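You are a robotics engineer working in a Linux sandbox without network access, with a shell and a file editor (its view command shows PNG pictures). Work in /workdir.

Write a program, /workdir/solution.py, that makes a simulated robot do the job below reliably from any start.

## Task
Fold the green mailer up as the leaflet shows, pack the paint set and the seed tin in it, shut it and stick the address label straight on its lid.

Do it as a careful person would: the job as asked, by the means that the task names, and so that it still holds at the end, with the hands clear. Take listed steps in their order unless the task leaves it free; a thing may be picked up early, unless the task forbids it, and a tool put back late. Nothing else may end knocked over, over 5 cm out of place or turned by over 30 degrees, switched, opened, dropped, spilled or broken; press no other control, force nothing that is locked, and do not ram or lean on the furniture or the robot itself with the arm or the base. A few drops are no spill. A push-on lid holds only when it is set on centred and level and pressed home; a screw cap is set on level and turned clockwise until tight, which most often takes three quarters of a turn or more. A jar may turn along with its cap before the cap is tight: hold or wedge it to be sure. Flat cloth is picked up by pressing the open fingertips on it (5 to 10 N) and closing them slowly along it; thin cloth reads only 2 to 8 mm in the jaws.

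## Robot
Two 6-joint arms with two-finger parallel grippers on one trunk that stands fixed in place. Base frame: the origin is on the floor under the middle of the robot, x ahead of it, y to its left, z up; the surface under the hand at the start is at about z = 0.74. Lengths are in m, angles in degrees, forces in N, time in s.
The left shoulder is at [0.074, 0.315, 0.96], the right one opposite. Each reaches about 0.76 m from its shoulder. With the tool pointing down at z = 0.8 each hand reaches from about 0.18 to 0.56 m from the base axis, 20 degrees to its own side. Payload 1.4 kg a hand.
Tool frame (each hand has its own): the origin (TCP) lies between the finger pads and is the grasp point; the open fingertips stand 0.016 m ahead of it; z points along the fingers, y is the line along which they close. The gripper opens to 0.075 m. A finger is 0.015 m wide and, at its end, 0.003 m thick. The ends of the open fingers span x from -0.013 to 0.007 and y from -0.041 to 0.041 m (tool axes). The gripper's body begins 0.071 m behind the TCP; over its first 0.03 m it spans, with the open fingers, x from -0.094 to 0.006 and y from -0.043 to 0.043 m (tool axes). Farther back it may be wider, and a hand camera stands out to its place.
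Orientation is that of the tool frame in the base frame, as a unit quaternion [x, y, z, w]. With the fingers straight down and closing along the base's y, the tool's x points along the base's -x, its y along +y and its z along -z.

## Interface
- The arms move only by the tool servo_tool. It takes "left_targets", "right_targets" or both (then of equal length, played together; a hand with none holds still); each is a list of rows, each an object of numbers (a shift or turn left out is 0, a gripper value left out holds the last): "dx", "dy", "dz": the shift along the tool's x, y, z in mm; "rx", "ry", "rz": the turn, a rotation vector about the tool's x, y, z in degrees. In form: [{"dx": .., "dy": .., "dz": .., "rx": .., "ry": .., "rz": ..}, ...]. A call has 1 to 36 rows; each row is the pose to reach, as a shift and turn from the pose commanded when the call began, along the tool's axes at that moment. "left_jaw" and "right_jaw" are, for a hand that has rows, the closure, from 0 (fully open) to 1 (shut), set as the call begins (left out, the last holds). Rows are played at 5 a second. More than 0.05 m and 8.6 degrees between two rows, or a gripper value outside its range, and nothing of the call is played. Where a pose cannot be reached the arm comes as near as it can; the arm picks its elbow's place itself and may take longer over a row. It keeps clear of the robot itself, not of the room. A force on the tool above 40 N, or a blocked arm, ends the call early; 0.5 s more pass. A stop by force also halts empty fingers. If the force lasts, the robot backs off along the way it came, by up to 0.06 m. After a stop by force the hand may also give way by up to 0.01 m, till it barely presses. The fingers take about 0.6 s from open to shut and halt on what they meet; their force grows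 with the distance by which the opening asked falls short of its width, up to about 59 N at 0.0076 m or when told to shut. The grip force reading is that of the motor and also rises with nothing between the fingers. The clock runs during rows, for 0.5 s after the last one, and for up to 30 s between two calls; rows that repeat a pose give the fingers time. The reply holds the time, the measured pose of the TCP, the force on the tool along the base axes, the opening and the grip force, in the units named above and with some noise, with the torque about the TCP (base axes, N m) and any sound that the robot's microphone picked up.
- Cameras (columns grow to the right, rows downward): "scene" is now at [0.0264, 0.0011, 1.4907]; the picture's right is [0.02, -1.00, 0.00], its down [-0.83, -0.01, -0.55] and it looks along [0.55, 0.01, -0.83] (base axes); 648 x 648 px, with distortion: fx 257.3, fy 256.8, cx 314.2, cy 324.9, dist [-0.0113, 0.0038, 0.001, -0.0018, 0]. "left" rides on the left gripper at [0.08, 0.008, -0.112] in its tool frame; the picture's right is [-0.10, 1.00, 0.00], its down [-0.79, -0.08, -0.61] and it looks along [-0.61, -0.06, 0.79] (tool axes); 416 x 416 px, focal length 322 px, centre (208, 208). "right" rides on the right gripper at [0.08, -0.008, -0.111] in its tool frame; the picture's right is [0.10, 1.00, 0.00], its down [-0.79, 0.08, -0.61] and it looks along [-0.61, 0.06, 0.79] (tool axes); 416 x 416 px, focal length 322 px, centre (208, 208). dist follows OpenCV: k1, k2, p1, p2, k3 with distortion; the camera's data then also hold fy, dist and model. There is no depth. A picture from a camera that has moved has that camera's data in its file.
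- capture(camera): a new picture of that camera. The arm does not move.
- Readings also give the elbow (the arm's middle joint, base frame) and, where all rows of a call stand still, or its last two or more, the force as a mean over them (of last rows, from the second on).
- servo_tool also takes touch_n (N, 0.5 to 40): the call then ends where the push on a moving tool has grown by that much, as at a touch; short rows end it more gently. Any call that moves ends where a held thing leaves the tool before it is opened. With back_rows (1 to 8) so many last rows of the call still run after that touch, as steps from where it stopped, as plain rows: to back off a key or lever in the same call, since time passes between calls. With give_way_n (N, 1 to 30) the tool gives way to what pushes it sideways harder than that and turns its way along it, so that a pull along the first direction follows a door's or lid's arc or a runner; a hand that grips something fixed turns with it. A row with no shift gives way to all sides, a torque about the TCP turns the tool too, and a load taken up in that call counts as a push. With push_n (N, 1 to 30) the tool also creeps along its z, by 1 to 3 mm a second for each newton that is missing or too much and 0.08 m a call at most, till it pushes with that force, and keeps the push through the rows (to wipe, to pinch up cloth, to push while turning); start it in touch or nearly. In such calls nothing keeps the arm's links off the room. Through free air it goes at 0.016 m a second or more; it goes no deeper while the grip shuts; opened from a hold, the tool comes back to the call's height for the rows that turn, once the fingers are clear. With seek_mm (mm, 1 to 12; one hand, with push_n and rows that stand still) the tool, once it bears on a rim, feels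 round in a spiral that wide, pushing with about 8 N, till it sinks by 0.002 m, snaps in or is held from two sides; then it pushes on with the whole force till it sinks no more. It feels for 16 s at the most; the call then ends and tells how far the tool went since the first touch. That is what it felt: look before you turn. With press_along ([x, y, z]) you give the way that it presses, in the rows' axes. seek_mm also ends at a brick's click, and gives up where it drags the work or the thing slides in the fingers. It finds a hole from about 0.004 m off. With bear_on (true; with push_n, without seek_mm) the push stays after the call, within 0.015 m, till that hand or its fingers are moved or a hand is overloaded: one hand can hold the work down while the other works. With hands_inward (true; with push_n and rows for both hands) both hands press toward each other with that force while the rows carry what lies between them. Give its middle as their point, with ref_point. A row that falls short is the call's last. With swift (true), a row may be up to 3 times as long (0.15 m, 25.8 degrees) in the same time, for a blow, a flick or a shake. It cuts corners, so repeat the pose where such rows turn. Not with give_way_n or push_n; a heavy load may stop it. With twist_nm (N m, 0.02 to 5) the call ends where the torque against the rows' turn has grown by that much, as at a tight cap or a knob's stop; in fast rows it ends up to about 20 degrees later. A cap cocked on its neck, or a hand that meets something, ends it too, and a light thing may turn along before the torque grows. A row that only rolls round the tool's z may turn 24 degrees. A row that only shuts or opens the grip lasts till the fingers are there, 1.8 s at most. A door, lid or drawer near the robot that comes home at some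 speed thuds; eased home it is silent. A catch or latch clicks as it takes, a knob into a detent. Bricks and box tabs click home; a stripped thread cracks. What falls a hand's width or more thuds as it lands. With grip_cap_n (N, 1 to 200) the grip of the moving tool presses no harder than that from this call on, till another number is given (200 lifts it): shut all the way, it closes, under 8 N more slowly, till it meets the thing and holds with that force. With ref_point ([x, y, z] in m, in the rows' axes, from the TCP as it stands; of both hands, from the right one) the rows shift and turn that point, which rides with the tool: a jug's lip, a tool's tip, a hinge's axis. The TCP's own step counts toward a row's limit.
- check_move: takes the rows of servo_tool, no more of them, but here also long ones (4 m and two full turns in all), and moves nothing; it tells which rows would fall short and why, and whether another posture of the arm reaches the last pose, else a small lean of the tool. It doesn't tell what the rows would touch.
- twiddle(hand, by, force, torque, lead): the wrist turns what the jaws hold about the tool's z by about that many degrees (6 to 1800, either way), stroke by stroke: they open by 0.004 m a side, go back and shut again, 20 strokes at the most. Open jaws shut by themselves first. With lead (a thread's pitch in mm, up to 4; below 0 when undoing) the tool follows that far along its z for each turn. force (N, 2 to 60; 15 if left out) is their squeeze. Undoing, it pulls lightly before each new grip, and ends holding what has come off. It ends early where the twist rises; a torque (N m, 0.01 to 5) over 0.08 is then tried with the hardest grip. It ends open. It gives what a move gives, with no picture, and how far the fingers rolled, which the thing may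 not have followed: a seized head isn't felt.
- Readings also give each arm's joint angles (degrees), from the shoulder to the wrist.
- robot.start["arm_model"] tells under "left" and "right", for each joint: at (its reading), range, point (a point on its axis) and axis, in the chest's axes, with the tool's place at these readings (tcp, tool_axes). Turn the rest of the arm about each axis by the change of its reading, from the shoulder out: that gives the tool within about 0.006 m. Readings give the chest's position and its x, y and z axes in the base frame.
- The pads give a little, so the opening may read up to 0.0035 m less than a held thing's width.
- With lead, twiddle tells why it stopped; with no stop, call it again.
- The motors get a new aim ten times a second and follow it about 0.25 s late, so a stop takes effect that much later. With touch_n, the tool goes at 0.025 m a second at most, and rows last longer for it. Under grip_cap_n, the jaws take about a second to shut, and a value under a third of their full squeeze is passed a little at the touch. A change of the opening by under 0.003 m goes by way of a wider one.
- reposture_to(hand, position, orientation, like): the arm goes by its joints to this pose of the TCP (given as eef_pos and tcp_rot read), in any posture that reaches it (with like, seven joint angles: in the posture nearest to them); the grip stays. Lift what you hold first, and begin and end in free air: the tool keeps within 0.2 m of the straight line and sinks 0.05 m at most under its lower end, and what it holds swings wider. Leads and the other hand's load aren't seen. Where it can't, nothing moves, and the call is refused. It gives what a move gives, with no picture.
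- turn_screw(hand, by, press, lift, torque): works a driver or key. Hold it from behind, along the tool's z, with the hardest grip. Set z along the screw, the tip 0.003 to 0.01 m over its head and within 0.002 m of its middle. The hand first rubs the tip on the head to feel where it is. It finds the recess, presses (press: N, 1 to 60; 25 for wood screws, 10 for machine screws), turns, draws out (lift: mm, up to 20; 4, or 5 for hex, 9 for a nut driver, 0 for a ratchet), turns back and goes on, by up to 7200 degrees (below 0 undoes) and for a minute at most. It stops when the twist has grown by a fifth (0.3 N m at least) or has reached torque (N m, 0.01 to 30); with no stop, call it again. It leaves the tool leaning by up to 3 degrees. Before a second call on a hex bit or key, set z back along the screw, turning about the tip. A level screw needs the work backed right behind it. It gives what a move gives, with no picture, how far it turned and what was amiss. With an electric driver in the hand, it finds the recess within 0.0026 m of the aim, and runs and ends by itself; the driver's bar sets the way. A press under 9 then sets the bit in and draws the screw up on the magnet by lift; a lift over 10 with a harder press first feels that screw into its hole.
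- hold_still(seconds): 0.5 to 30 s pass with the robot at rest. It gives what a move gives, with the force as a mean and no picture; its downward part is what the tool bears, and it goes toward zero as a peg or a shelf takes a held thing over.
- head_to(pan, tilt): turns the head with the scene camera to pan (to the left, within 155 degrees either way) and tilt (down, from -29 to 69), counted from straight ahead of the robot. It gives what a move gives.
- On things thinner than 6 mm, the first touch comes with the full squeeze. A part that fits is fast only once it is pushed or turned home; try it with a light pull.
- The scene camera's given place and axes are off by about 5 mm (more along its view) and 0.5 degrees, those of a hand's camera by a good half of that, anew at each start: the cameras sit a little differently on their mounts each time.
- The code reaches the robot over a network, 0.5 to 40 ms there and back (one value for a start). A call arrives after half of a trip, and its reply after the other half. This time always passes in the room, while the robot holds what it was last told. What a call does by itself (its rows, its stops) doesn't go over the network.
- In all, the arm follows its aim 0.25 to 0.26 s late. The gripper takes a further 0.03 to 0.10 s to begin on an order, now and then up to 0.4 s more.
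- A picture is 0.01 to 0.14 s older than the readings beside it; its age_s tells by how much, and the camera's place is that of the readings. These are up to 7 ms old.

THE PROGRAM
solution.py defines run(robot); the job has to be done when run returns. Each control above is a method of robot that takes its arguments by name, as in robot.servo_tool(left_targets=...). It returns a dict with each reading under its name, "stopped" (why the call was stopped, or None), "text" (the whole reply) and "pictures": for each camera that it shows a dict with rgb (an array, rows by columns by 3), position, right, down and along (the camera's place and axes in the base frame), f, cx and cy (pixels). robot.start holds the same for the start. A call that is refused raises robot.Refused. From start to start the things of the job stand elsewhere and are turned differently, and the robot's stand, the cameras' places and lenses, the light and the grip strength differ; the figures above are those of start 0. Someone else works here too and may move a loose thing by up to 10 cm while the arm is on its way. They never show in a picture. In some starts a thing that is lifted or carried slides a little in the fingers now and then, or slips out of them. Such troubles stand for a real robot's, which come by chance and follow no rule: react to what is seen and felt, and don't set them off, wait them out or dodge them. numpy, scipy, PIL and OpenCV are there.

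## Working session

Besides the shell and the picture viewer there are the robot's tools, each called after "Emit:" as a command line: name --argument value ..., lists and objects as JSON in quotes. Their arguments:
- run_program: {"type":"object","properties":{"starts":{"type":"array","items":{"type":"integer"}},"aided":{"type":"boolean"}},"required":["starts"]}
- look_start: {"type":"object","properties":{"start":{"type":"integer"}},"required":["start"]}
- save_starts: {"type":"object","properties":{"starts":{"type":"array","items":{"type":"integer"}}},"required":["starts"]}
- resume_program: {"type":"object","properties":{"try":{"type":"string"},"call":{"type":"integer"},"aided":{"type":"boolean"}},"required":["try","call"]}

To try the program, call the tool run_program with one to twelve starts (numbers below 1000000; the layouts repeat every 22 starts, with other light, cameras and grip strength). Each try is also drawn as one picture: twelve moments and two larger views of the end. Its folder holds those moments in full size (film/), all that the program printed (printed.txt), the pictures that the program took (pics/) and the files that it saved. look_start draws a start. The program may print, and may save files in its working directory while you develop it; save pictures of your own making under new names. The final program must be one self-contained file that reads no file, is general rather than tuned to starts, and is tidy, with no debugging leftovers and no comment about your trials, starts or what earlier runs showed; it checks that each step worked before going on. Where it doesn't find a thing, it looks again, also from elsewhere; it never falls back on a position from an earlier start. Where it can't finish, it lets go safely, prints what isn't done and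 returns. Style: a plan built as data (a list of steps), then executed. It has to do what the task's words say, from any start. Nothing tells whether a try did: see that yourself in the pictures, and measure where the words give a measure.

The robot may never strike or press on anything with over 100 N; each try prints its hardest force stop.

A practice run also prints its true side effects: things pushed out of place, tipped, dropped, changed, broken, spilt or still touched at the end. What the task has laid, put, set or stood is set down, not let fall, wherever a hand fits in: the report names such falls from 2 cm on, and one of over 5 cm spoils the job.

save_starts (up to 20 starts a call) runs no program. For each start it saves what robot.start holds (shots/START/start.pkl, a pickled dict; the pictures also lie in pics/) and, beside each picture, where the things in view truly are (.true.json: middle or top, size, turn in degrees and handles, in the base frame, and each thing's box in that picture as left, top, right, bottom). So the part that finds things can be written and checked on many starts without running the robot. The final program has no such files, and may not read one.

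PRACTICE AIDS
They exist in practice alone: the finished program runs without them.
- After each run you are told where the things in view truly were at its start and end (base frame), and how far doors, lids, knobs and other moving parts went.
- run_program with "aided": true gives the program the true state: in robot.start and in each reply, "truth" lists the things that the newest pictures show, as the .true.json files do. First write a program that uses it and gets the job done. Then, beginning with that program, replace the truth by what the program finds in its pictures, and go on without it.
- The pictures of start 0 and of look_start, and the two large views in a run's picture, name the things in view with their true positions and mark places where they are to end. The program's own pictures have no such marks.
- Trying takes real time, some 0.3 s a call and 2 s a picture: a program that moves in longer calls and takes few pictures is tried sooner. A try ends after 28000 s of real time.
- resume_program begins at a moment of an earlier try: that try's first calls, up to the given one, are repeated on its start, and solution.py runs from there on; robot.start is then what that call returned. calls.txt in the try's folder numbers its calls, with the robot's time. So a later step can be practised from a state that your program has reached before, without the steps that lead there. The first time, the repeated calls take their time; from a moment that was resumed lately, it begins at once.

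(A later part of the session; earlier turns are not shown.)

```bash
cd /workdir && cat src/d_cell.py src/e_survey.py
```

```text
# --------------------------------------------------------------------------------------- motion

DOWN = turn('y', 180)                    # fingers down, hand camera towards the robot
PARK = {hand: shift(0.2, -0.53 * SIDE[hand], 1.0) @ turn('z', -40 * SIDE[hand]) @ DOWN for hand in HANDS}
STAND = Block(shift(0, 0, 0.878), (0.32, 1.0, 0.036))
MAST = Block(shift(-0.02, 0, 1.2), (0.16, 0.14, 0.8))
HEAD = np.array([0.03, 0, 1.49])
OPEN = 75                                # mm
TIP = np.array([0, 0, 0.014])
JOINT_STEP = np.array([5, 5, 5, 6.5, 6.5, 7.5])      # degrees a row, in free air
NO_FORCE = np.zeros(3)
Way = namedtuple('Way', 'pose force opening', defaults=[NO_FORCE, 0])


class Cell:
    """The robot, with what is known about its arms and the things on the table."""

    def __init__(self, robot):
        self.robot, self.reply = robot, robot.start
        self.arms = {hand: Arm(hand) for hand in HANDS}
        self.mounts = {hand: inverse(self.read_pose(hand)) @ given_pose(robot.start['pictures'][hand])
                       for hand in HANDS}
        self.opening = {hand: robot.start[hand + '_grip_width'] / MM for hand in HANDS}
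        self.command, self.aim, self.force, self.lag = {}, {}, {}, {}
        self.scene_error = np.eye(4)
        self.blocks = {'stand': STAND, 'mast': MAST}
        self.mailer = None
        self.clicks = 0
        self.locked, self.unsure = set(), set()
        self.forget_commands(HANDS)

    def read_pose(self, hand):
        pose = shift(self.reply[hand + '_eef_pos'])
        pose[:3, :3] = Rotation.from_quat(self.reply[hand + '_tcp_rot']).as_matrix()
        return pose

    def joints(self, hand):
        return self.arms[hand].read_joints(self.read_pose(hand))

    def pose(self, hand):
        return self.arms[hand].pose(self.joints(hand))

    def aimed(self, hand):
        return self.arms[hand].pose(self.aim[hand])

    def push(self, hand):
        arm = self.arms[hand]
        return arm.push(self.joints(hand), arm.read_joints(self.command[hand]) - self.lag[hand] * arm.FRICTION)

    def grip(self, hand):
        return self.reply[hand + '_grip_width'] / MM

    def forget_commands(self, hands):
        for hand in hands:
            self.command[hand], self.aim[hand] = self.read_pose(hand), self.joints(hand)
            self.force[hand], self.lag[hand] = NO_FORCE, np.zeros(6)
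            self.unsure.add(hand)

    def restate_command(self, hand):
        """Rows count from the last command, which a stop leaves uncertain; this gives it anew."""
        pose = self.command[hand]
        with suppress(self.robot.Refused):
            self.reply = self.robot.reposture_to(hand=hand, position=pose[:3, 3].tolist(),
                                                 orientation=Rotation.from_matrix(pose[:3, :3]).as_quat().tolist(),
                                                 like=list(map(float, self.reply[hand + '_joint angles'])))
            self.unsure.discard(hand)

    def wait(self, seconds):
        self.reply = self.robot.hold_still(seconds=seconds)

    def look(self, camera):
        picture = self.robot.capture(camera=camera)['pictures'][camera]
        joints = {hand: self.joints(hand) for hand in HANDS}
        if camera in HANDS:
            joints[camera] = self.arms[camera].read_joints(given_pose(picture) @ inverse(self.mounts[camera]))
            pose = self.eye(camera, joints[camera], self.arms[camera].error)
        else:
            pose = given_pose(picture) @ self.scene_error
        view = View(picture, pose, [self.arms[hand].balls(joints[hand], self.grip(hand)) for hand in HANDS])
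        view.joints = joints.get(camera)
        return view

    def eye(self, hand, q, error):
        return self.arms[hand].pose(q, error) @ self.mounts[hand] @ rigid(error[11:14] * MM, error[14:17])

    def room(self, hand, q, opening, mailer=None, touching=False, skip=()):
        """The arm's least distance from the table, the things on it and the mailer. With `touching`
        the ends of the fingers may be at the table and the mailer."""
        centres, radii = self.arms[hand].balls(np.nan_to_num(q), opening)
        gaps = centres[..., 2] - TABLE
        if mailer:
            gaps = np.minimum(gaps, mailer.distance(centres, skip))
        if touching:
            gaps[..., :8] += np.repeat([0.1, 0.016, 0.011, 0.005], 2)
        for name, block in self.blocks.items():
            if name not in skip:
                gaps = np.minimum(gaps, block.distance(centres))
        return (gaps - radii).min(-1)

    def apart(self, q, opening=None):
        (a, a_radii), (b, b_radii) = [self.arms[hand].balls(q[hand], (opening or self.opening)[hand]) for hand in HANDS]
        squares = (a * a).sum(-1)[..., None] + (b * b).sum(-1)[..., None, :] - 2 * a @ np.swapaxes(b, -1, -2)
        return (np.sqrt(np.abs(squares)) - a_radii[:, None] - b_radii).min((-1, -2))

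    def commands(self, tracks, slowness):
        """Rows that the servo takes, as (number in the tracks, {hand: (pose, lag)})."""
        rows, last = [], {hand: (self.command[hand], self.lag[hand]) for hand in tracks}
        led = {hand: self.aim[hand] + self.arms[hand].lead(self.aim[hand], self.force[hand]) for hand in tracks}
        for number, together in enumerate(zip(*tracks.values())):
            count, now = 0, {}
            for hand, (q, force) in zip(tracks, together):
                arm = self.arms[hand]
                step = q + arm.lead(q, force) - led[hand]
                led[hand], lag = led[hand] + step, np.clip(last[hand][1] + step / 0.15, -1, 1)
                if arm.slack(led[hand]) < -2:
                    raise Trouble(f'the {hand} hand cannot reach')
                now[hand] = arm.read_pose(led[hand] + lag * arm.FRICTION), lag
                change = inverse(last[hand][0]) @ now[hand][0]
                count = max(count, np.linalg.norm(change[:3, 3]) / 0.048,
                            np.linalg.norm(rotation_vector(change)) / 8.2, arm.haste(q, step) / 50)
            for share in np.linspace(0, 1, (int(count) + 1) * slowness + 1)[1:]:
                rows.append((number, {hand: (between(last[hand][0], pose, [share])[0], lag)
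                                      for hand, (pose, lag) in now.items()}))
            last = now
        return rows

    def play(self, tracks, jaws=None, slowness=1, **options):
        """Plays, for each hand given, a track of (joint angles, force); `jaws` are openings in mm.
        After a jolt that stops the robot and then is gone, the rest is played more slowly."""
        rows = self.commands(tracks, slowness)
        still = {hand: [(self.aim[hand], self.force[hand])] for hand in HANDS if hand not in tracks}
        closures = {hand + '_jaw': float(np.clip(1 - opening / OPEN, 0, 1)) for hand, opening in (jaws or {}).items()}
        while rows:
            steps = {hand: inverse(self.command[hand]) @ [row[hand][0] for _, row in rows[:36]] for hand in tracks}
            count = min(np.cumprod(np.linalg.norm(rotation_vector(s), axis=1) < 120).sum() for s in steps.values())
            targets = {hand + '_targets': [dict(zip(('dx', 'dy', 'dz', 'rx', 'ry', 'rz'), map(float, row)))
                                           for row in np.c_[s[:, :3, 3] / MM, rotation_vector(s)][:count]]
                       for hand, s in steps.items()}
            verdict = self.robot.check_move(**targets)['text']
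            if 'fall short' in verdict:
                raise Trouble(verdict)
            self.reply = self.robot.servo_tool(**targets, **closures, **options)
            self.opening.update(jaws or {})
            self.clicks += 'click' in self.reply['text']
            stopped = self.reply['stopped']
            if stopped:
                self.forget_commands(HANDS)
                jolt = re.search(r'row (\d+) \((\w+) hand\): the (force|held thing)', stopped)
                if not jolt or slowness > 2 or np.linalg.norm(self.reply[jolt[2] + '_force']) > 25:
                    raise Trouble(stopped)
                print('JOLT', jolt[0], [f.name for f in traceback.extract_stack()][-5:-1])
                first = rows[np.clip(int(jolt[1]) - 2, 0, count - 1)][0]
                self.play(still, slowness=3)
                return self.play({hand: track[first:] for hand, track in tracks.items()}, jaws, slowness + 1, **options)
            if 'out of reach' in self.reply['text']:
                self.forget_commands(tracks)
                raise Trouble('a move fell short')
            for hand, (pose, lag) in rows[count - 1][1].items():
                self.command[hand], self.lag[hand] = pose, lag
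                self.aim[hand], self.force[hand] = tracks[hand][rows[count - 1][0]]
            rows = rows[count:]

    def move(self, ways, speed=0.05, jaws=None, **options):
        """Moves the fingertips of the hands given in straight lines through equally many ways."""
        tracks = {hand: [] for hand in ways}
        last = [Way(self.aimed(hand), self.force[hand]) for hand in ways]
        for together in zip(*ways.values()):
            together = [way if isinstance(way, Way) else Way(way) for way in together]
            count = 1 + int(max(max(np.linalg.norm(apply(b.pose, TIP) - apply(a.pose, TIP)) / (0.2 * speed),
                                    np.linalg.norm(rotation_vector(inverse(a.pose) @ b.pose)) / 5,
                                    np.linalg.norm(b.force - a.force) / 2) for a, b in zip(last, together)))
            share = np.arange(1, count + 1) / count
            for hand, a, b in zip(ways, last, together):
                tracks[hand] += zip(self.arms[hand].joints(between(a.pose, b.pose, share, TIP)),
                                    a.force + np.outer(share, b.force - a.force))
            last = together
        self.play(tracks, jaws, **options)

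    def follow(self, hand, ways, most, **options):
        """Goes through the ways, each time with the push (at most so many newtons) that the last one took.
        Ends early where it takes much more; gives the number of ways gone."""
        extra = 0
        for gone, way in enumerate(ways, 1):
            planned, along = np.linalg.norm(way.force), unit(way.force)
            self.move({hand: [Way(way.pose, along * np.clip(planned + extra, 0, most))]}, jaws={hand: way.opening}, **options)
            extra = self.push(hand) @ along - planned
            probe(self, 'f', hand)
            if np.linalg.norm(self.push(hand)) > most + 6:
                break
        return gone

    def set_jaws(self, hand, opening, rows=3, **options):
        self.play({hand: [(self.aim[hand], self.force[hand])] * rows}, {hand: opening}, **options)

    def travel(self, hand, pose, opening=None):
        """Takes the hand through free air to the pose, round whatever is in the way."""
        arm, start = self.arms[hand], self.aim[hand]
        opening = self.opening[hand] if opening is None else opening
        widest = {**self.opening, hand: max(opening, self.opening[hand])}
        goal = arm.joints(pose)
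        if arm.slack(goal) < -2:
            raise Trouble(f'the {hand} hand cannot reach')

        def room(q):
            return np.minimum(self.room(hand, q, widest[hand], self.mailer), self.apart({**self.aim, hand: q}, widest))

        def line(stops, step):
            return np.vstack([np.linspace(a, b, 2 + int(np.abs(b - a).max() / step))[1:] for a, b in zip(stops, stops[1:])])

        def shortfall(stops):
            q = np.vstack([start, line(stops, 1.5)])
            gaps, tips = room(q), apply(arm.read_pose(q), TIP)
            wanted = np.minimum.reduce([np.full(len(q), 0.025)] + [
                gaps[end] - 0.003 + 0.2 * np.linalg.norm(tips - tips[end], axis=1) for end in (0, -1)])
            return (wanted - gaps).max()

        random = np.random.default_rng(0)
        ends = (self.aimed(hand), pose)
        routes = [[start, goal]]
        for size in np.linspace(0.03, 0.25, 300):
            vias = [arm.joints(shift(size * (random.normal(0, 0.4, 3) + (0, 0, 0.7))) @ end
                               @ shift(0, 0, -size * random.random())) for end in ends]
            if random.random() < 0.3:
                vias.insert(1, arm.joints(PARK[hand]) * 0.5 + (start + goal) / 4 + random.normal(0, 15, 6))
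            routes.append([start] + [via for via in vias if arm.slack(via) > 0 and random.random() < 0.8] + [goal])
        routes.sort(key=lambda stops: len(line(stops, 1.5)))
        best = (np.inf, None)
        for stops in routes:
            best = min(best, (shortfall(stops), stops), key=lambda pair: pair[0])
            if best[0] <= 0:
                break
        if best[0] > 0.012:
            raise Trouble(f'the {hand} hand has no free way')
        path = np.vstack([start, line(best[1], 1)])
        rows = np.cumsum([0] + [max(np.abs(step / JOINT_STEP).max(), arm.haste(q, step) / 45)
                                for q, step in zip(path, np.diff(path, axis=0))])
        when = np.r_[0.4, np.arange(1.2, rows[-1], 1), rows[-1], rows[-1]]
        self.play({hand: [(q, NO_FORCE) for q in np.transpose([np.interp(when, rows, q) for q in path.T])]},
                  {hand: opening})
        if hand in self.unsure and room(goal) > 0.015:
            self.restate_command(hand)

    def park(self, *hands):
        for hand in hands or HANDS:
            if np.abs(self.aimed(hand) - PARK[hand]).max() > 0.05:
                self.travel(hand, PARK[hand])


# --------------------------------------------------------------------------------------- survey

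def survey(cell):
    cell.park()
    cell.reply = cell.robot.head_to(pan=0, tilt=58)
    view = cell.look('scene')
    blank, share = find_blank(view)
    if share < 0.85:
        raise Trouble('the flat mailer is not in sight')
    given = view.pose

    def model(numbers):
        return ([given @ rigid(numbers[:3] * MM, numbers[3:6])],
                blank.changed({key: blank[key] + n for key, n in zip(('x', 'y', 'yaw'), numbers[6:])}))

    numbers, _ = fit_rims([view], model, [4, 4, 6, 0.5, 0.5, 0.5, 20, 20, 10], (6, 3, 2, 2))
    cell.mailer = model(numbers)[1]
    cell.scene_error = cell.scene_error @ inverse(given) @ view.pose


def calibrate(cell, hand):
    """Learns what the arm's readings miss from its camera's pictures of the flat mailer."""
    arm, random, count = cell.arms[hand], RANDOM, 4000
    poses = (shift(cell.mailer.at(0, 50, 0)[:3, 3] + random.uniform((-0.15, -0.17, 0.06), (0.1, 0.17, 0.15), (count, 3)))
             @ turn('z', random.uniform(-130, 130, count)) @ DOWN
             @ turn('y', random.uniform(-30, 40, count)) @ turn('x', random.uniform(-50, 50, count)))
    q = arm.joints(poses)
    frames = cell.mailer.stack()
    rims = apply(inverse(poses @ cell.mounts[hand]), placed(frames, RIM_PANEL, RIM_POINT)[RIM_ACROSS < 0])
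    right, down = np.moveaxis(rims[..., :2] / np.maximum(rims[..., 2:], 1e-3), -1, 0)
    seen = ((np.abs(right) < 0.6) & (down > -0.6) & (down < 0.1)).sum(1)
    q = q[(arm.slack(q) > 6) & (cell.room(hand, q, 0) > 0.04) & (seen > 90)]
    chosen = [cell.aim[hand]]
    for _ in range(11):
        chosen.append(q[np.linalg.norm((q[:, None] - chosen) * [2, 2, 1, 1, 1.5, 0.6], axis=2).min(1).argmax()])
    views = []
    for q in sorted(chosen[1:], key=lambda q: q[5]):
        cell.travel(hand, arm.pose(q), 0)
        views.append(cell.look(hand))
    cell.park(hand)
    q = np.array([view.joints for view in views])
    error, agreeing = fit_rims(views, lambda numbers: (cell.eye(hand, q, numbers), cell.mailer),
                               arm.SPREAD, (60, 60, 40, 20, 12, 6, 4, 3))
    print(hand, error.round(1), agreeing)
    if np.median(agreeing) < 50:
        raise Trouble(f"the {hand} hand's pictures do not match the mailer")
    arm.error = error
```

```bash
cd /workdir && cat src/f_touch.py
```

```text
# ----------------------------------------------------------------------------- planning of touches

def make_attitudes():
    """Orientations of the tool, from fingers straight down to nearly level."""
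    rows = [(heading, lean, roll - heading) for lean in range(0, 90, 10)
            for heading in np.linspace(0, 360, max(1, 4 * round(8 * cos_sin(lean)[1])), endpoint=False)
            for roll in range(0, 360, 15)]
    heading, lean, roll = np.array(rows).T
    return turn('z', heading) @ turn('y', lean) @ turn('z', roll) @ DOWN


def make_hull():
    """Points along the edges of the shut fingers, from TIP."""
    z = np.arange(16, -42, -2)
    back, front, thick = (np.interp(-z, (-16, 0, 22, 48), sizes)
                          for sizes in ((-6, -19, -42, -88), (5, 5.5, 6, 6), (2.4, 4.8, 12, 24)))
    return np.vstack([np.c_[x, side * thick, z] for x in (back, front) for side in (1, -1)]) * MM - TIP


ATTITUDES, HULL = make_attitudes(), make_hull()

# The fingertips at a spot (x, y of the flat mailer, gap) behind a panel's outer face, pushing with
# so many newtons; without a panel, at a place (x, y, z) in the mailer's frame. With `wedge`, a
# direction (x, y) in that frame, the tips must lead the fingers along it to get under an edge. With
# `point`, a direction (x, y, z), the fingers should point that way.
Touch = namedtuple('Touch', 'mailer panel spot push wedge point', defaults=[0, None, None])


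def reach_for(touch, attitudes):
    """The tool's poses for a touch, its force, and how awkwardly the fingers meet the card."""
    hull = apply(attitudes, HULL)
    if touch.panel:
        frame = touch.mailer.frames()[touch.panel]
        spot = apply(inverse(PANELS[touch.panel].hinge), np.array([*touch.spot[:2], CARD / 2]) * MM)
        local = hull @ frame[:3, :3] + spot
        depth = (local[..., 2] - 3 * np.maximum(outside(touch.panel, local), 0)).max(-1).clip(0)
        tips = apply(frame, spot) - np.outer(depth + (CARD / 2 + touch.spot[2]) * MM, frame[:3, 2])
        sunk = (TABLE - tips[:, 2] - hull[..., 2].min(-1)).clip(0)
        tips[:, 2] += sunk
        force, awkward = frame[:3, 2] * touch.push, (depth / 0.03) ** 2 + (sunk / 0.02) ** 2
    else:
        tips = touch.mailer.at(*touch.spot)[:3, 3] - np.outer(hull[..., 2].min(-1), (0, 0, 1))
        force, awkward = np.array([0, 0, -touch.push]), np.zeros(len(attitudes))
    if touch.wedge:
        ahead = np.where(hull[..., 2] > 18 * MM, hull @ (touch.mailer.pose[:3, :2] @ touch.wedge), -1).max(-1)
        awkward += lack(-ahead, 7 * MM, 18 * MM)
    if touch.point:
        awkward += 8 * (1 - attitudes[:, :3, 2] @ touch.mailer.pose[:3, :3] @ unit(touch.point))
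    return shift(tips) @ attitudes @ shift(-TIP), force, awkward


def lack(value, least, plenty):
    return ((plenty - value) / (plenty - least)).clip(0) ** 2


def strain(cell, hand, poses, force, mailers, other_ways=(), opening=0, skip=()):
    """How ill each pose suits the arm: 0 with reach and room to spare, about 1 at the limit."""
    arm, other = cell.arms[hand], cell.arms[OTHER[hand]]
    q = arm.joints(poses)
    costs = lack(arm.slack(q), 2, 20)
    live = np.flatnonzero(costs < 1.3)
    q = q[live]
    led = q + arm.lead(q, force)
    sag = np.linalg.norm((arm.read_pose(led) - arm.read_pose(q))[:, :3, 3], axis=1)
    cost = np.maximum(costs[live], lack(arm.slack(led), 1, 10)) + lack(sag, 0.11, 0.03)
    cost += np.max([lack(cell.room(hand, q, opening, mailer, True, skip), 0.003, 0.018) for mailer in mailers], 0)
    near = np.full(len(q), np.inf)
    for way in other_ways:
        there, jaws = other.joints(way.pose), {hand: opening, OTHER[hand]: way.opening}
        near = np.minimum.reduce([near, cell.apart({hand: q, OTHER[hand]: there}, jaws),
                                  cell.apart({hand: led, OTHER[hand]: there + other.lead(there, way.force)}, jaws)])
    costs[:] = 99
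    costs[live] = cost + lack(near, 0.01, 0.05)
    return costs


def plan_stroke(cell, hand, touches, other_ways=()):
    """Ways through the touches on which the hand has most room and turns least, and the worst strain."""
    attitudes = turn('z', touches[0].mailer['yaw']) @ ATTITUDES
    flat = attitudes[:, :3, :3].reshape(-1, 9).astype(np.float32)
    stages, total, last = [], None, None
    for touch in touches:
        poses, force, awkward = reach_for(touch, attitudes)
        costs = strain(cell, hand, poses, force, [touch.mailer], other_ways) + awkward
        kept, came_from = np.argsort(costs)[:700], None
        if stages:
            sums = total + 0.7 * (3 - flat[kept] @ flat[last].T)
            came_from, total = sums.argmin(1), sums.min(1) + costs[kept]
        else:
            total = costs[kept]
        stages.append((poses[kept], force, costs[kept], came_from))
        last = kept
    ways, worst, choice = [], 0, total.argmin()
    for poses, force, costs, came_from in stages[::-1]:
        ways.insert(0, Way(poses[choice], force))
        worst = max(worst, costs[choice])
        choice = None if came_from is None else came_from[choice]
    return ways, worst


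def plan_hold(cell, hand, spots, force, mailers, other_ways=(), away_from=None):
    """The best way to press the mailer down at one of the spots, and its strain."""
    attitudes = turn('z', cell.mailer['yaw']) @ ATTITUDES[ATTITUDES[:, 2, 2] < -0.6]
    poses = np.vstack([reach_for(Touch(cell.mailer, None, (*spot, CARD)[:3]), attitudes)[0] for spot in spots])
    costs = strain(cell, hand, poses, force, mailers, other_ways)
    crowding = 0
    if away_from is not None:
        bodies = apply(poses, Arm.BODY[:, :3] * MM)[:, :, None, :2]
        crowding = lack(np.linalg.norm(bodies - away_from[:, :2], axis=-1).min((1, 2)), 0, 0.15)
    best = (costs + crowding).argmin()
    return Way(poses[best], force), costs[best]


def arc(start, changes, panel, spot, push=0, to_spot=None, step=12):
    """Touches that follow the mailer from a state to that with the changes."""
    count = max(2, int(max(abs(value - start[key]) for key, value in changes.items()) / step) + 2)
    spots = np.linspace(spot, spot if to_spot is None else to_spot, count)
    return [Touch(start.changed({key: start[key] + share * (value - start[key]) for key, value in changes.items()}),
                  panel, spot, newtons)
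            for share, spot, newtons in zip(np.linspace(0, 1, count), spots, np.linspace(*np.resize(push, 2), count))]


def plan_pair(cell, hand, touches, spots, held=slice(None)):
    """A stroke of the hand and a hold of the other one that keep clear of each other, and their strain."""
    mailers, force = [touch.mailer for touch in touches[held]], np.array([0, 0, -14])
    tips = np.array([reach_for(touch, DOWN[None])[0][0, :3, 3] for touch in touches])
    hold, _ = plan_hold(cell, OTHER[hand], spots[:1], force, mailers, away_from=tips)
    ways, worst = plan_stroke(cell, hand, touches, [hold])
    hold, cost = plan_hold(cell, OTHER[hand], spots, force, mailers, ways[::2] + ways[-1:])
    return ways, hold, max(worst, cost)


def plan_prise(cell, hand, panel, edge, spots):
    """A function that gives the ways on which a finger's pad bears on a flat panel's cut edge, the
    other hand's hold against that, and the worst strain."""
    along, radius, _ = apply(inverse(PANELS[panel].hinge), np.array([*edge, 0]) * MM)
    hinge = cell.mailer.pose @ PANELS[panel].hinge @ shift(along, 0, -CARD / 2 * MM)
    hold_force = hinge[:3, :3] @ (0, 3, -14)
    hold, _ = plan_hold(cell, OTHER[hand], spots[:1], hold_force, [cell.mailer],
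                        away_from=apply(hinge, [(0, 0, 0), (0, radius, 0)]))

    def way(side, tilt, angle, push=0, lift=0, beyond=0, height=0):
        attitude = turn('x', -8) @ turn('z', 90 - 90 * side) @ DOWN @ turn('y', -tilt)
        point = apply(turn('x', angle), (0, radius + beyond * MM, height * MM))
        return Way(hinge @ shift(point) @ attitude @ shift(-5 * MM, -side * 15 * MM, -16 * MM),
                   (hinge @ turn('x', angle))[:3, :3] @ (0, -push, lift))

    def samples(grip):
        return [way(*grip, 0, 0, -3, 12), way(*grip, 0, 10, -3), way(*grip, 25, 10, 2), way(*grip, 55, 4, 2)]

    worst, grip = min((max(strain(cell, hand, w.pose[None], w.force, [cell.mailer], [hold], 30)[0]
                           for w in samples((side, tilt))) + ((tilt - 10) / 60) ** 2, (side, tilt))
                      for side in (1, -1) for tilt in range(0, 41, 5))
    hold, cost = plan_hold(cell, OTHER[hand], spots, hold_force, [cell.mailer], samples(grip))
    return partial(way, *grip), hold, max(worst, cost)


def plan_look(cell, hand, target, distance, heading, elevation=45):
    """A pose from which the hand's camera sees the target past the fingers, from about the
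    direction given, and which leaves the scene camera's sight of it free."""
    arm, cameras = cell.arms[hand], ATTITUDES @ cell.mounts[hand]
    sight = cameras[:, :3, :3] @ unit((0, -0.28, 1))
    poses = shift(target - distance * sight - cameras[:, :3, 3]) @ ATTITUDES
    wanted = -apply(turn('z', heading) @ turn('y', -elevation), (1, 0, 0))
    costs = strain(cell, hand, poses, NO_FORCE, [cell.mailer], opening=OPEN) + 4 * (1 - sight @ wanted)
    best = np.argsort(costs)[:150]
    centres, radii = arm.balls(arm.joints(poses[best]), OPEN)
    ray = unit(HEAD - target)
    aside = (np.linalg.norm(np.cross(centres - target, ray), axis=-1) - radii).min(-1)
    return poses[best[np.nanargmin(costs[best] + lack(aside, 0.05, 0.17))]]


def watch(cell):
    """Pictures of the mailer from the head and from both sides."""
    target = cell.mailer.at(0, 20, 40)[:3, 3]
    for hand in sorted(HANDS, key=lambda hand: -cell.aimed(hand)[2, 3]):
        cell.travel(hand, plan_look(cell, hand, target, 0.42, -SIDE[hand] * 110))
    return [cell.look(camera) for camera in ('scene', *HANDS)]


def best_ways(cell, hand, options, mailers, other_ways=(), skip=()):
    """Of several lists of ways (the preferred ones first), that with the least strain, and that strain."""
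    costs = np.max([strain(cell, hand, np.array([way.pose for way in ways]), ways[0].force, [mailer], other_ways,
                           ways[0].opening, skip) for ways, mailer in zip(zip(*options), mailers)], 0)
    best = (costs + np.linspace(0, 0.3, len(options))).argmin()
    told_best(cell, best, costs[best], options[best])
    return options[best], costs[best]


def plan_ridge(cell, hand, mailers, other_ways=()):
    """The best way to press on top of the hand's side of the box with the backs of the fingers."""
    s, level = SIDE[hand], -apply(ATTITUDES, unit((-1, 0, 1)))[:, 2]
    across, _, rise = apply(ATTITUDES, unit((-1, 0, -1))).T
    options = [[Way(cell.mailer.at(s * 87, 0, 67) @ ATTITUDES[i] @ shift(19 * MM, 0, 0), np.array([0, 0, -12]))] * len(mailers)
               for i in np.argsort(-level - s * across) if level[i] > 0.82 and s * across[i] > 0.6 and rise[i] > 0.12]
    ways, cost = best_ways(cell, hand, options, mailers, other_ways, side_panels(hand))
    return ways[0], cost
```

```bash
cd /workdir && cat src/g_fold.py
```

```text
# -------------------------------------------------------------------------------------- folding

FRONT, BACK = 'front wall', 'back wall'


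def above(pose, height):
    return shift(0, 0, height * MM) @ pose


def press(cell, hand, way):
    """Sets the shut fingertips down on the card and leans on them."""
    cell.travel(hand, above(way.pose, 20), 0)
    cell.move({hand: [Way(way.pose), Way(way.pose, way.force * (0, 0, 1))]}, speed=0.035)


def unpress(cell, hand, height=25):
    cell.move({hand: [cell.aimed(hand), above(cell.aimed(hand), height)]})


def stroke(cell, hand, inward, outward, spots, most=4, dwell=0, held=slice(None)):
    """One hand goes through the touches while the other holds the mailer down at one of the spots.
    The crease is given `dwell` seconds to set."""
    ways, hold, worst = plan_pair(cell, hand, inward + outward, spots, held=held)
    inward, outward = ways[:len(inward)], ways[len(inward):]
    press(cell, OTHER[hand], hold)
    cell.travel(hand, inward[0].pose, 0)
    gone = cell.follow(hand, inward[1:], most)
    if dwell:
        cell.wait(dwell)
    probe(cell, 'dwelt', hand)
    cell.move({hand: outward if gone > len(inward) - 3 else [Way(way.pose) for way in inward[gone - 1::-1]]}, speed=0.08)
    unpress(cell, OTHER[hand])


def prise(cell, hand, panel, edge, spots, passes):
    """Creases a flat panel by the friction of a fingertip on its cut edge, in passes of (push, angle)."""
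    way, hold, worst = plan_prise(cell, hand, panel, edge, spots)
    radius = way(90).pose[2, 3] - way(0).pose[2, 3]
    press(cell, OTHER[hand], hold)
    cell.travel(hand, way(0, 0, 0, 12, 15).pose, 30)
    for push, goal in passes:
        cell.move({hand: [way(0, 0, 0, 12, 5), way(0, 0, -3, 12), way(0, 1.5, -3)]}, speed=0.025)
        floor = cell.pose(hand)[2, 3]
        too_low = (floor - way(0).pose[2, 3]) / MM
        cell.move({hand: [way(0, push, -3), way(0, push)], OTHER[hand]: [hold, hold]})
        reached, lift = -5, 1.5
        for _ in range(16):
            before, reached = reached, np.degrees(np.arcsin(np.clip((cell.pose(hand)[2, 3] - floor - 2 * MM) / radius, 0, 1)))
            probe(cell, f'a{reached:.0f}', hand)
            if reached > goal or np.linalg.norm(cell.push(hand)) < 0.45 * push:
                break
            lift += np.clip(0.1 * (7 - reached + before), -0.2, 0.5)
            cell.move({hand: [way(reached + 5, push, lift, -0.6 * push, 4 + too_low)]}, speed=0.04)
        cell.wait(4)
        cell.move({hand: [Way(cell.pose(hand)), way(reached - 10, 0, 0, 18, 10), way(reached / 3, 0, 0, 18)],
                   OTHER[hand]: [Way(hold.pose, hold.force * (0, 0, 1))] * 3})
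    unpress(cell, OTHER[hand])


def prise_wing(cell, hand):
    s = SIDE[hand]
    prise(cell, hand, hand + ' lid wing', (s * 136, 187), [(-s * 50, 187), (-s * 20, 187)], [(9.5, 22), (4.5, 42)])
    cell.mailer[hand + ' lid wing'] = 25


def under_wing(mailer, hand):
    """Touches that bring the fingertips under the lid's raised wing."""
    s = SIDE[hand]
    return [Touch(mailer, None, (s * 155, 187, 15)), Touch(mailer, None, (s * 150, 187, 4)),
            Touch(mailer.changed({hand + ' lid wing': 50}), None, (s * 100, 187, 3), wedge=(-s, 0))]


def crease_front(cell, hand):
    """Rears the mailer up from its front wall, which then stands high enough for a finger."""
    s, spot = SIDE[hand], (SIDE[hand] * 58, 187, 0)
    entry = under_wing(cell.mailer, hand)
    up = arc(entry[-1].mailer.changed({'rear': 6, FRONT: 6, BACK: 4, 'lid': 2}),
             {'rear': 72, FRONT: 72, BACK: 8, 'lid': 4}, 'lid', spot, 1)
    ease = arc(up[-1].mailer, {'rear': 38, FRONT: 38, BACK: 0, 'lid': 0}, 'lid', spot)[1:]
    down = arc(ease[-1].mailer, {'rear': 8}, 'lid', spot)[1:] + [Touch(entry[-1].mailer, None, (s * 160, 187, 10))]
    ways, hold, worst = plan_pair(cell, hand, entry + up + ease + down, [(0, -73), (s * 25, -73)], held=slice(-len(down)))
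    press(cell, OTHER[hand], hold)
    cell.travel(hand, ways[0].pose, 0)
    cell.move({hand: ways[1:-len(down)]}, speed=0.07)
    unpress(cell, OTHER[hand], 60)
    cell.move({hand: ways[-len(down):]})
    cell.mailer[FRONT] = 36


def raise_back(cell, hand):
    s, spot = SIDE[hand], (SIDE[hand] * 58, 187, 0)
    entry = under_wing(cell.mailer, hand)
    up = arc(entry[-1].mailer.changed({BACK: 12, 'lid': 5}), {BACK: 100, 'lid': 7}, 'lid', spot, (1.7, 1.2))
    ease = arc(up[-1].mailer, {BACK: 42, 'lid': 0}, 'lid', spot, (1, 0), (s * 58, 187, 12))
    stroke(cell, hand, entry + up, ease + [Touch(ease[-1].mailer, 'lid', (s * 150, 187, 12))],
           [(-s * 40, -10), (-s * 20, -10), (-s * 40, -25), (-s * 20, -25)])
    cell.mailer[BACK] = 45


def stand_front(cell, hand):
    x, mailer = SIDE[hand] * 15, cell.mailer
    up = arc(mailer, {FRONT: 146}, FRONT, (x, -110, 0), (1, 3), (x, -108, 0))
    ease = arc(up[-2].mailer, {FRONT: 80}, FRONT, (x, -108, 0), (2, 0), (x, -110, 10))
    stroke(cell, hand, [Touch(mailer, FRONT, (x, -122, 10))] + up, ease, [(-x, 22), (-2 * x, 22)], 8, 30)
    cell.mailer[FRONT] = 83


def stand_back(cell, hand):
    s, mailer, spot = SIDE[hand], cell.mailer, (SIDE[hand] * 45, 170, 0)
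    entry = [Touch(mailer, 'lid', (s * x, 170, 14)) for x in (150, 45)]
    up = arc(mailer, {BACK: 137, 'lid': 10}, 'lid', spot, (0.3, 1.5)) + [Touch(mailer.changed({BACK: 142, 'lid': 16}), 'lid', spot, 2)]
    ease = arc(up[-2].mailer, {BACK: 78, 'lid': 2}, 'lid', spot, (1, 0), (s * 45, 170, 12))
    stroke(cell, hand, entry + up, ease + [Touch(ease[-1].mailer, 'lid', (s * 150, 170, 12))],
           [(-s * 140, 0), (-s * 125, -10), (-s * 175, 0)], dwell=30)
    cell.mailer.update({BACK: 83, 'lid': 4})


def fold_ear(cell, hand, wall):
    s, mailer, ear = SIDE[hand], cell.mailer, f"{hand} {wall.split()[0]} ear"
    x, y = s * 132, 72 * (1 if wall == BACK else -1)
    fold = arc(mailer, {ear: 146, wall: 86}, ear, (x, y, 0), 1.1, step=20)
    ease = arc(fold[-1].mailer, {ear: 75}, ear, (x, y, 0), 0, (x, y, 10))
    stroke(cell, hand, [Touch(mailer, ear, (s * 150, y * 1.1, 12)), Touch(mailer, ear, (x, y, 10))] + fold, ease,
           [(-s * 30, 0), (-s * 45, 0), (-s * 30, -y / 4)], 2.5, 15)
    cell.mailer[ear] = 82


def side_panels(hand):
    return [f'{hand} {name}' for name in ('outer wall', 'wall top', 'inner wall', 'front ear', 'back ear')]


def prise_side(cell, hand):
    s = SIDE[hand]
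    prise(cell, hand, hand + ' inner wall', (s * 225.6, 0), [(-s * 40, 0), (-s * 20, 0)], [(9.5, 48), (9, 42)])
    cell.mailer.update({hand + ' wall top': 1, hand + ' inner wall': 20})


def draw_ears(cell, hand, square, other_ways):
    """A finger on each of this side's ears draws the front and back walls upright."""
    s, mailer, ears = SIDE[hand], cell.mailer, (hand + ' front ear', hand + ' back ear')

    def way(state, lean, push):
        frames = state.frames()
        a, b = [apply(frames[ear] @ inverse(PANELS[ear].hinge), np.array([s * 128, y, CARD / 2]) * MM)
                for ear, y in zip(ears, (-110, 110))]
        return Way(shift((a + b) / 2) @ turn('z', mailer['yaw'] + 90 - 90 * s) @ turn('y', lean) @ DOWN @ shift(13 * MM, 0, -7 * MM),
                   np.array([0, 0, -push]), np.linalg.norm(a - b) / MM - 4)

    options = [[way(mailer, lean, 1.5), way(square, lean, 7)] for lean in (40, 35, 45, 30, 25, 20)]
    (first, last), worst = best_ways(cell, hand, options, [mailer, square], other_ways, ears)
    cell.travel(hand, above(first.pose, 15), first.opening)
    cell.move({hand: [first, Way(first.pose, last.force * 0.8)]}, speed=0.025)
    probe(cell, 'on', hand)
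    return last


def roll_side(cell, hand):
    """The inner finger stands the side up against the ears and rolls it over, pushing close to the
    two creases so that both bend. The outer finger comes down behind the wall."""
    s, mailer = SIDE[hand], cell.mailer
    names = outer, top, inner = [f'{hand} {name}' for name in ('outer wall', 'wall top', 'inner wall')]
    rest = np.array([mailer[name] for name in names])
    # the three creases; the fingertip's place on the inner wall and the opening (mm); outward lean; push
    stages = [(rest - (12, 0, 0), 17, 42, 48, 0), (rest, 17, 42, 48, 0.3),
              ((72, *rest[1:] + (6, 3)), 17, 42, 48, 1.2), ((91, *rest[1:] + (12, 6)), 17, 42, 44, 2.4),
              ((91, 62, 44), 17, 37, 32, 4.5), ((91, 77, 47), 17, 33, 24, 4.5), ((90, 91, 50), 18, 28, 15, 4.5),
              ((90, 93, 64), 21, 22, 8, 3), ((90, 90, 72), 26, 20, 2, 0), ((90, 90, 72), 46, 28, 2, 0)]
    states = [mailer.changed({FRONT: 90, BACK: 90, **dict(zip(names, row[0]))}) for row in stages]
    options = [[Way(shift(apply(frame, (0, place * MM, -3 * MM))) @ turn('z', mailer['yaw']) @ turn('y', s * lean)
                    @ shift(s * opening / 2 * MM, 0, 0) @ turn('z', 90) @ DOWN @ turn('y', -tilt) @ shift(0, 0, -16 * MM),
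                    frame[:3, 2] * push, opening)
                for state, (_, place, opening, lean, push) in zip(states, stages) for frame in [state.frames()[inner]]]
               for tilt in (25, 30, 35, 40, 45, 50)]
    ways, worst = best_ways(cell, hand, options, states, skip=side_panels(hand))
    loose = mailer[OTHER[hand] + ' wall top'] < 80
    if loose:
        drawn = draw_ears(cell, OTHER[hand], states[-1], ways[-3:])
    else:
        hold, cost = plan_hold(cell, OTHER[hand], [(-s * 50, 0), (-s * 35, 0)], np.array([0, 0, -10]), states[-1:], ways[-3:])
        press(cell, OTHER[hand], hold)
    cell.travel(hand, ways[0].pose, ways[0].opening)
    cell.follow(hand, ways[1:4], 3)
    if loose:
        cell.move({OTHER[hand]: [drawn] * 3}, jaws={OTHER[hand]: drawn.opening - 4}, grip_cap_n=8)
        probe(cell, 'drawn', OTHER[hand])
    cell.follow(hand, ways[4:], 8, grip_cap_n=25)
    cell.set_jaws(hand, 0, 6, grip_cap_n=60)
    cell.wait(10)
    probe(cell, 'squeezed', hand)
    cell.set_jaws(hand, 30)
    unpress(cell, hand, 70)
    unpress(cell, OTHER[hand])
    cell.mailer.update(dict.fromkeys(names, 90))


def raise_side(cell, hand):
    """Stands the side up against the ears, and there breaks the crease on top of the outer wall."""
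    s, mailer = SIDE[hand], cell.mailer
    outer, top, inner = (f'{hand} {name}' for name in ('outer wall', 'wall top', 'inner wall'))
    lifted, spot = mailer.changed({top: 4, inner: max(mailer[inner], 28)}), (s * 178, 0, 0)
    entry = [Touch(mailer, None, (s * 243, 0, 20)), Touch(mailer, None, (s * 237, 0, 4)),
             Touch(lifted.changed({outer: 4}), None, (s * 210, 0, 5), wedge=(-s, 0))]
    backed = 97 + 0.15 * (180 - mailer[FRONT] - mailer[BACK])
    up = arc(lifted.changed({outer: 14}), {outer: 92}, inner, (s * 198, 0, 0), 1.5, spot, 20)
    over = [Touch(mailer.changed(dict(zip((outer, top, inner), angles))), inner, spot, push)
            for *angles, push in ((backed, 10, 32, 3.5), (backed, 22, 38, 5), (backed - 3, 38, 42, 5),
                                  (86, 52, 45, 5), (72, 64, 45, 5.5))]
    ease = arc(over[-1].mailer, {outer: 50, top: 38, inner: 27}, inner, spot, 0, (s * 178, 0, 18), 20)
    stroke(cell, hand, entry + up + over, ease, [(-s * 30, 0), (-s * 10, 0)], 8, 8)
    cell.mailer.update({outer: 50, top: 37, inner: 27})


def square_wall(cell, hand, wall):
    """Nudges a wall that has been pushed outwards upright again."""
    s, mailer = SIDE[hand], cell.mailer
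    panel, x, y = ('lid', s * 55, 160) if wall == BACK else (FRONT, s * 55, -106)
    entry = [Touch(mailer, panel, (s * 150, y, 14)), Touch(mailer, panel, (x, y, 14))]
    up = arc(mailer, {wall: 97}, panel, (x, y, 0), (0, 0.5), step=8)
    ease = [Touch(mailer.changed({wall: 84}), panel, (along, y, 14)) for along in (x, s * 150)]
    stroke(cell, hand, entry + up, ease, [(-s * 30, 0), (-s * 45, 0), (-s * 30, -15)], 2, 5)
    cell.mailer[wall] = 84


def seat_side(cell, hand):
    """Presses on top of the folded side till its tabs click into their slots."""
    clicks = cell.clicks
    way, worst = plan_ridge(cell, hand, [cell.mailer])
    press(cell, hand, way)
    cell.wait(3)
    probe(cell, 'ridge', hand)
    unpress(cell, hand)
    if cell.clicks > clicks:
        cell.locked.update(side_panels(hand))
        cell.mailer.update(zip(side_panels(hand), (90, 84, 96, 90, 90)))
```

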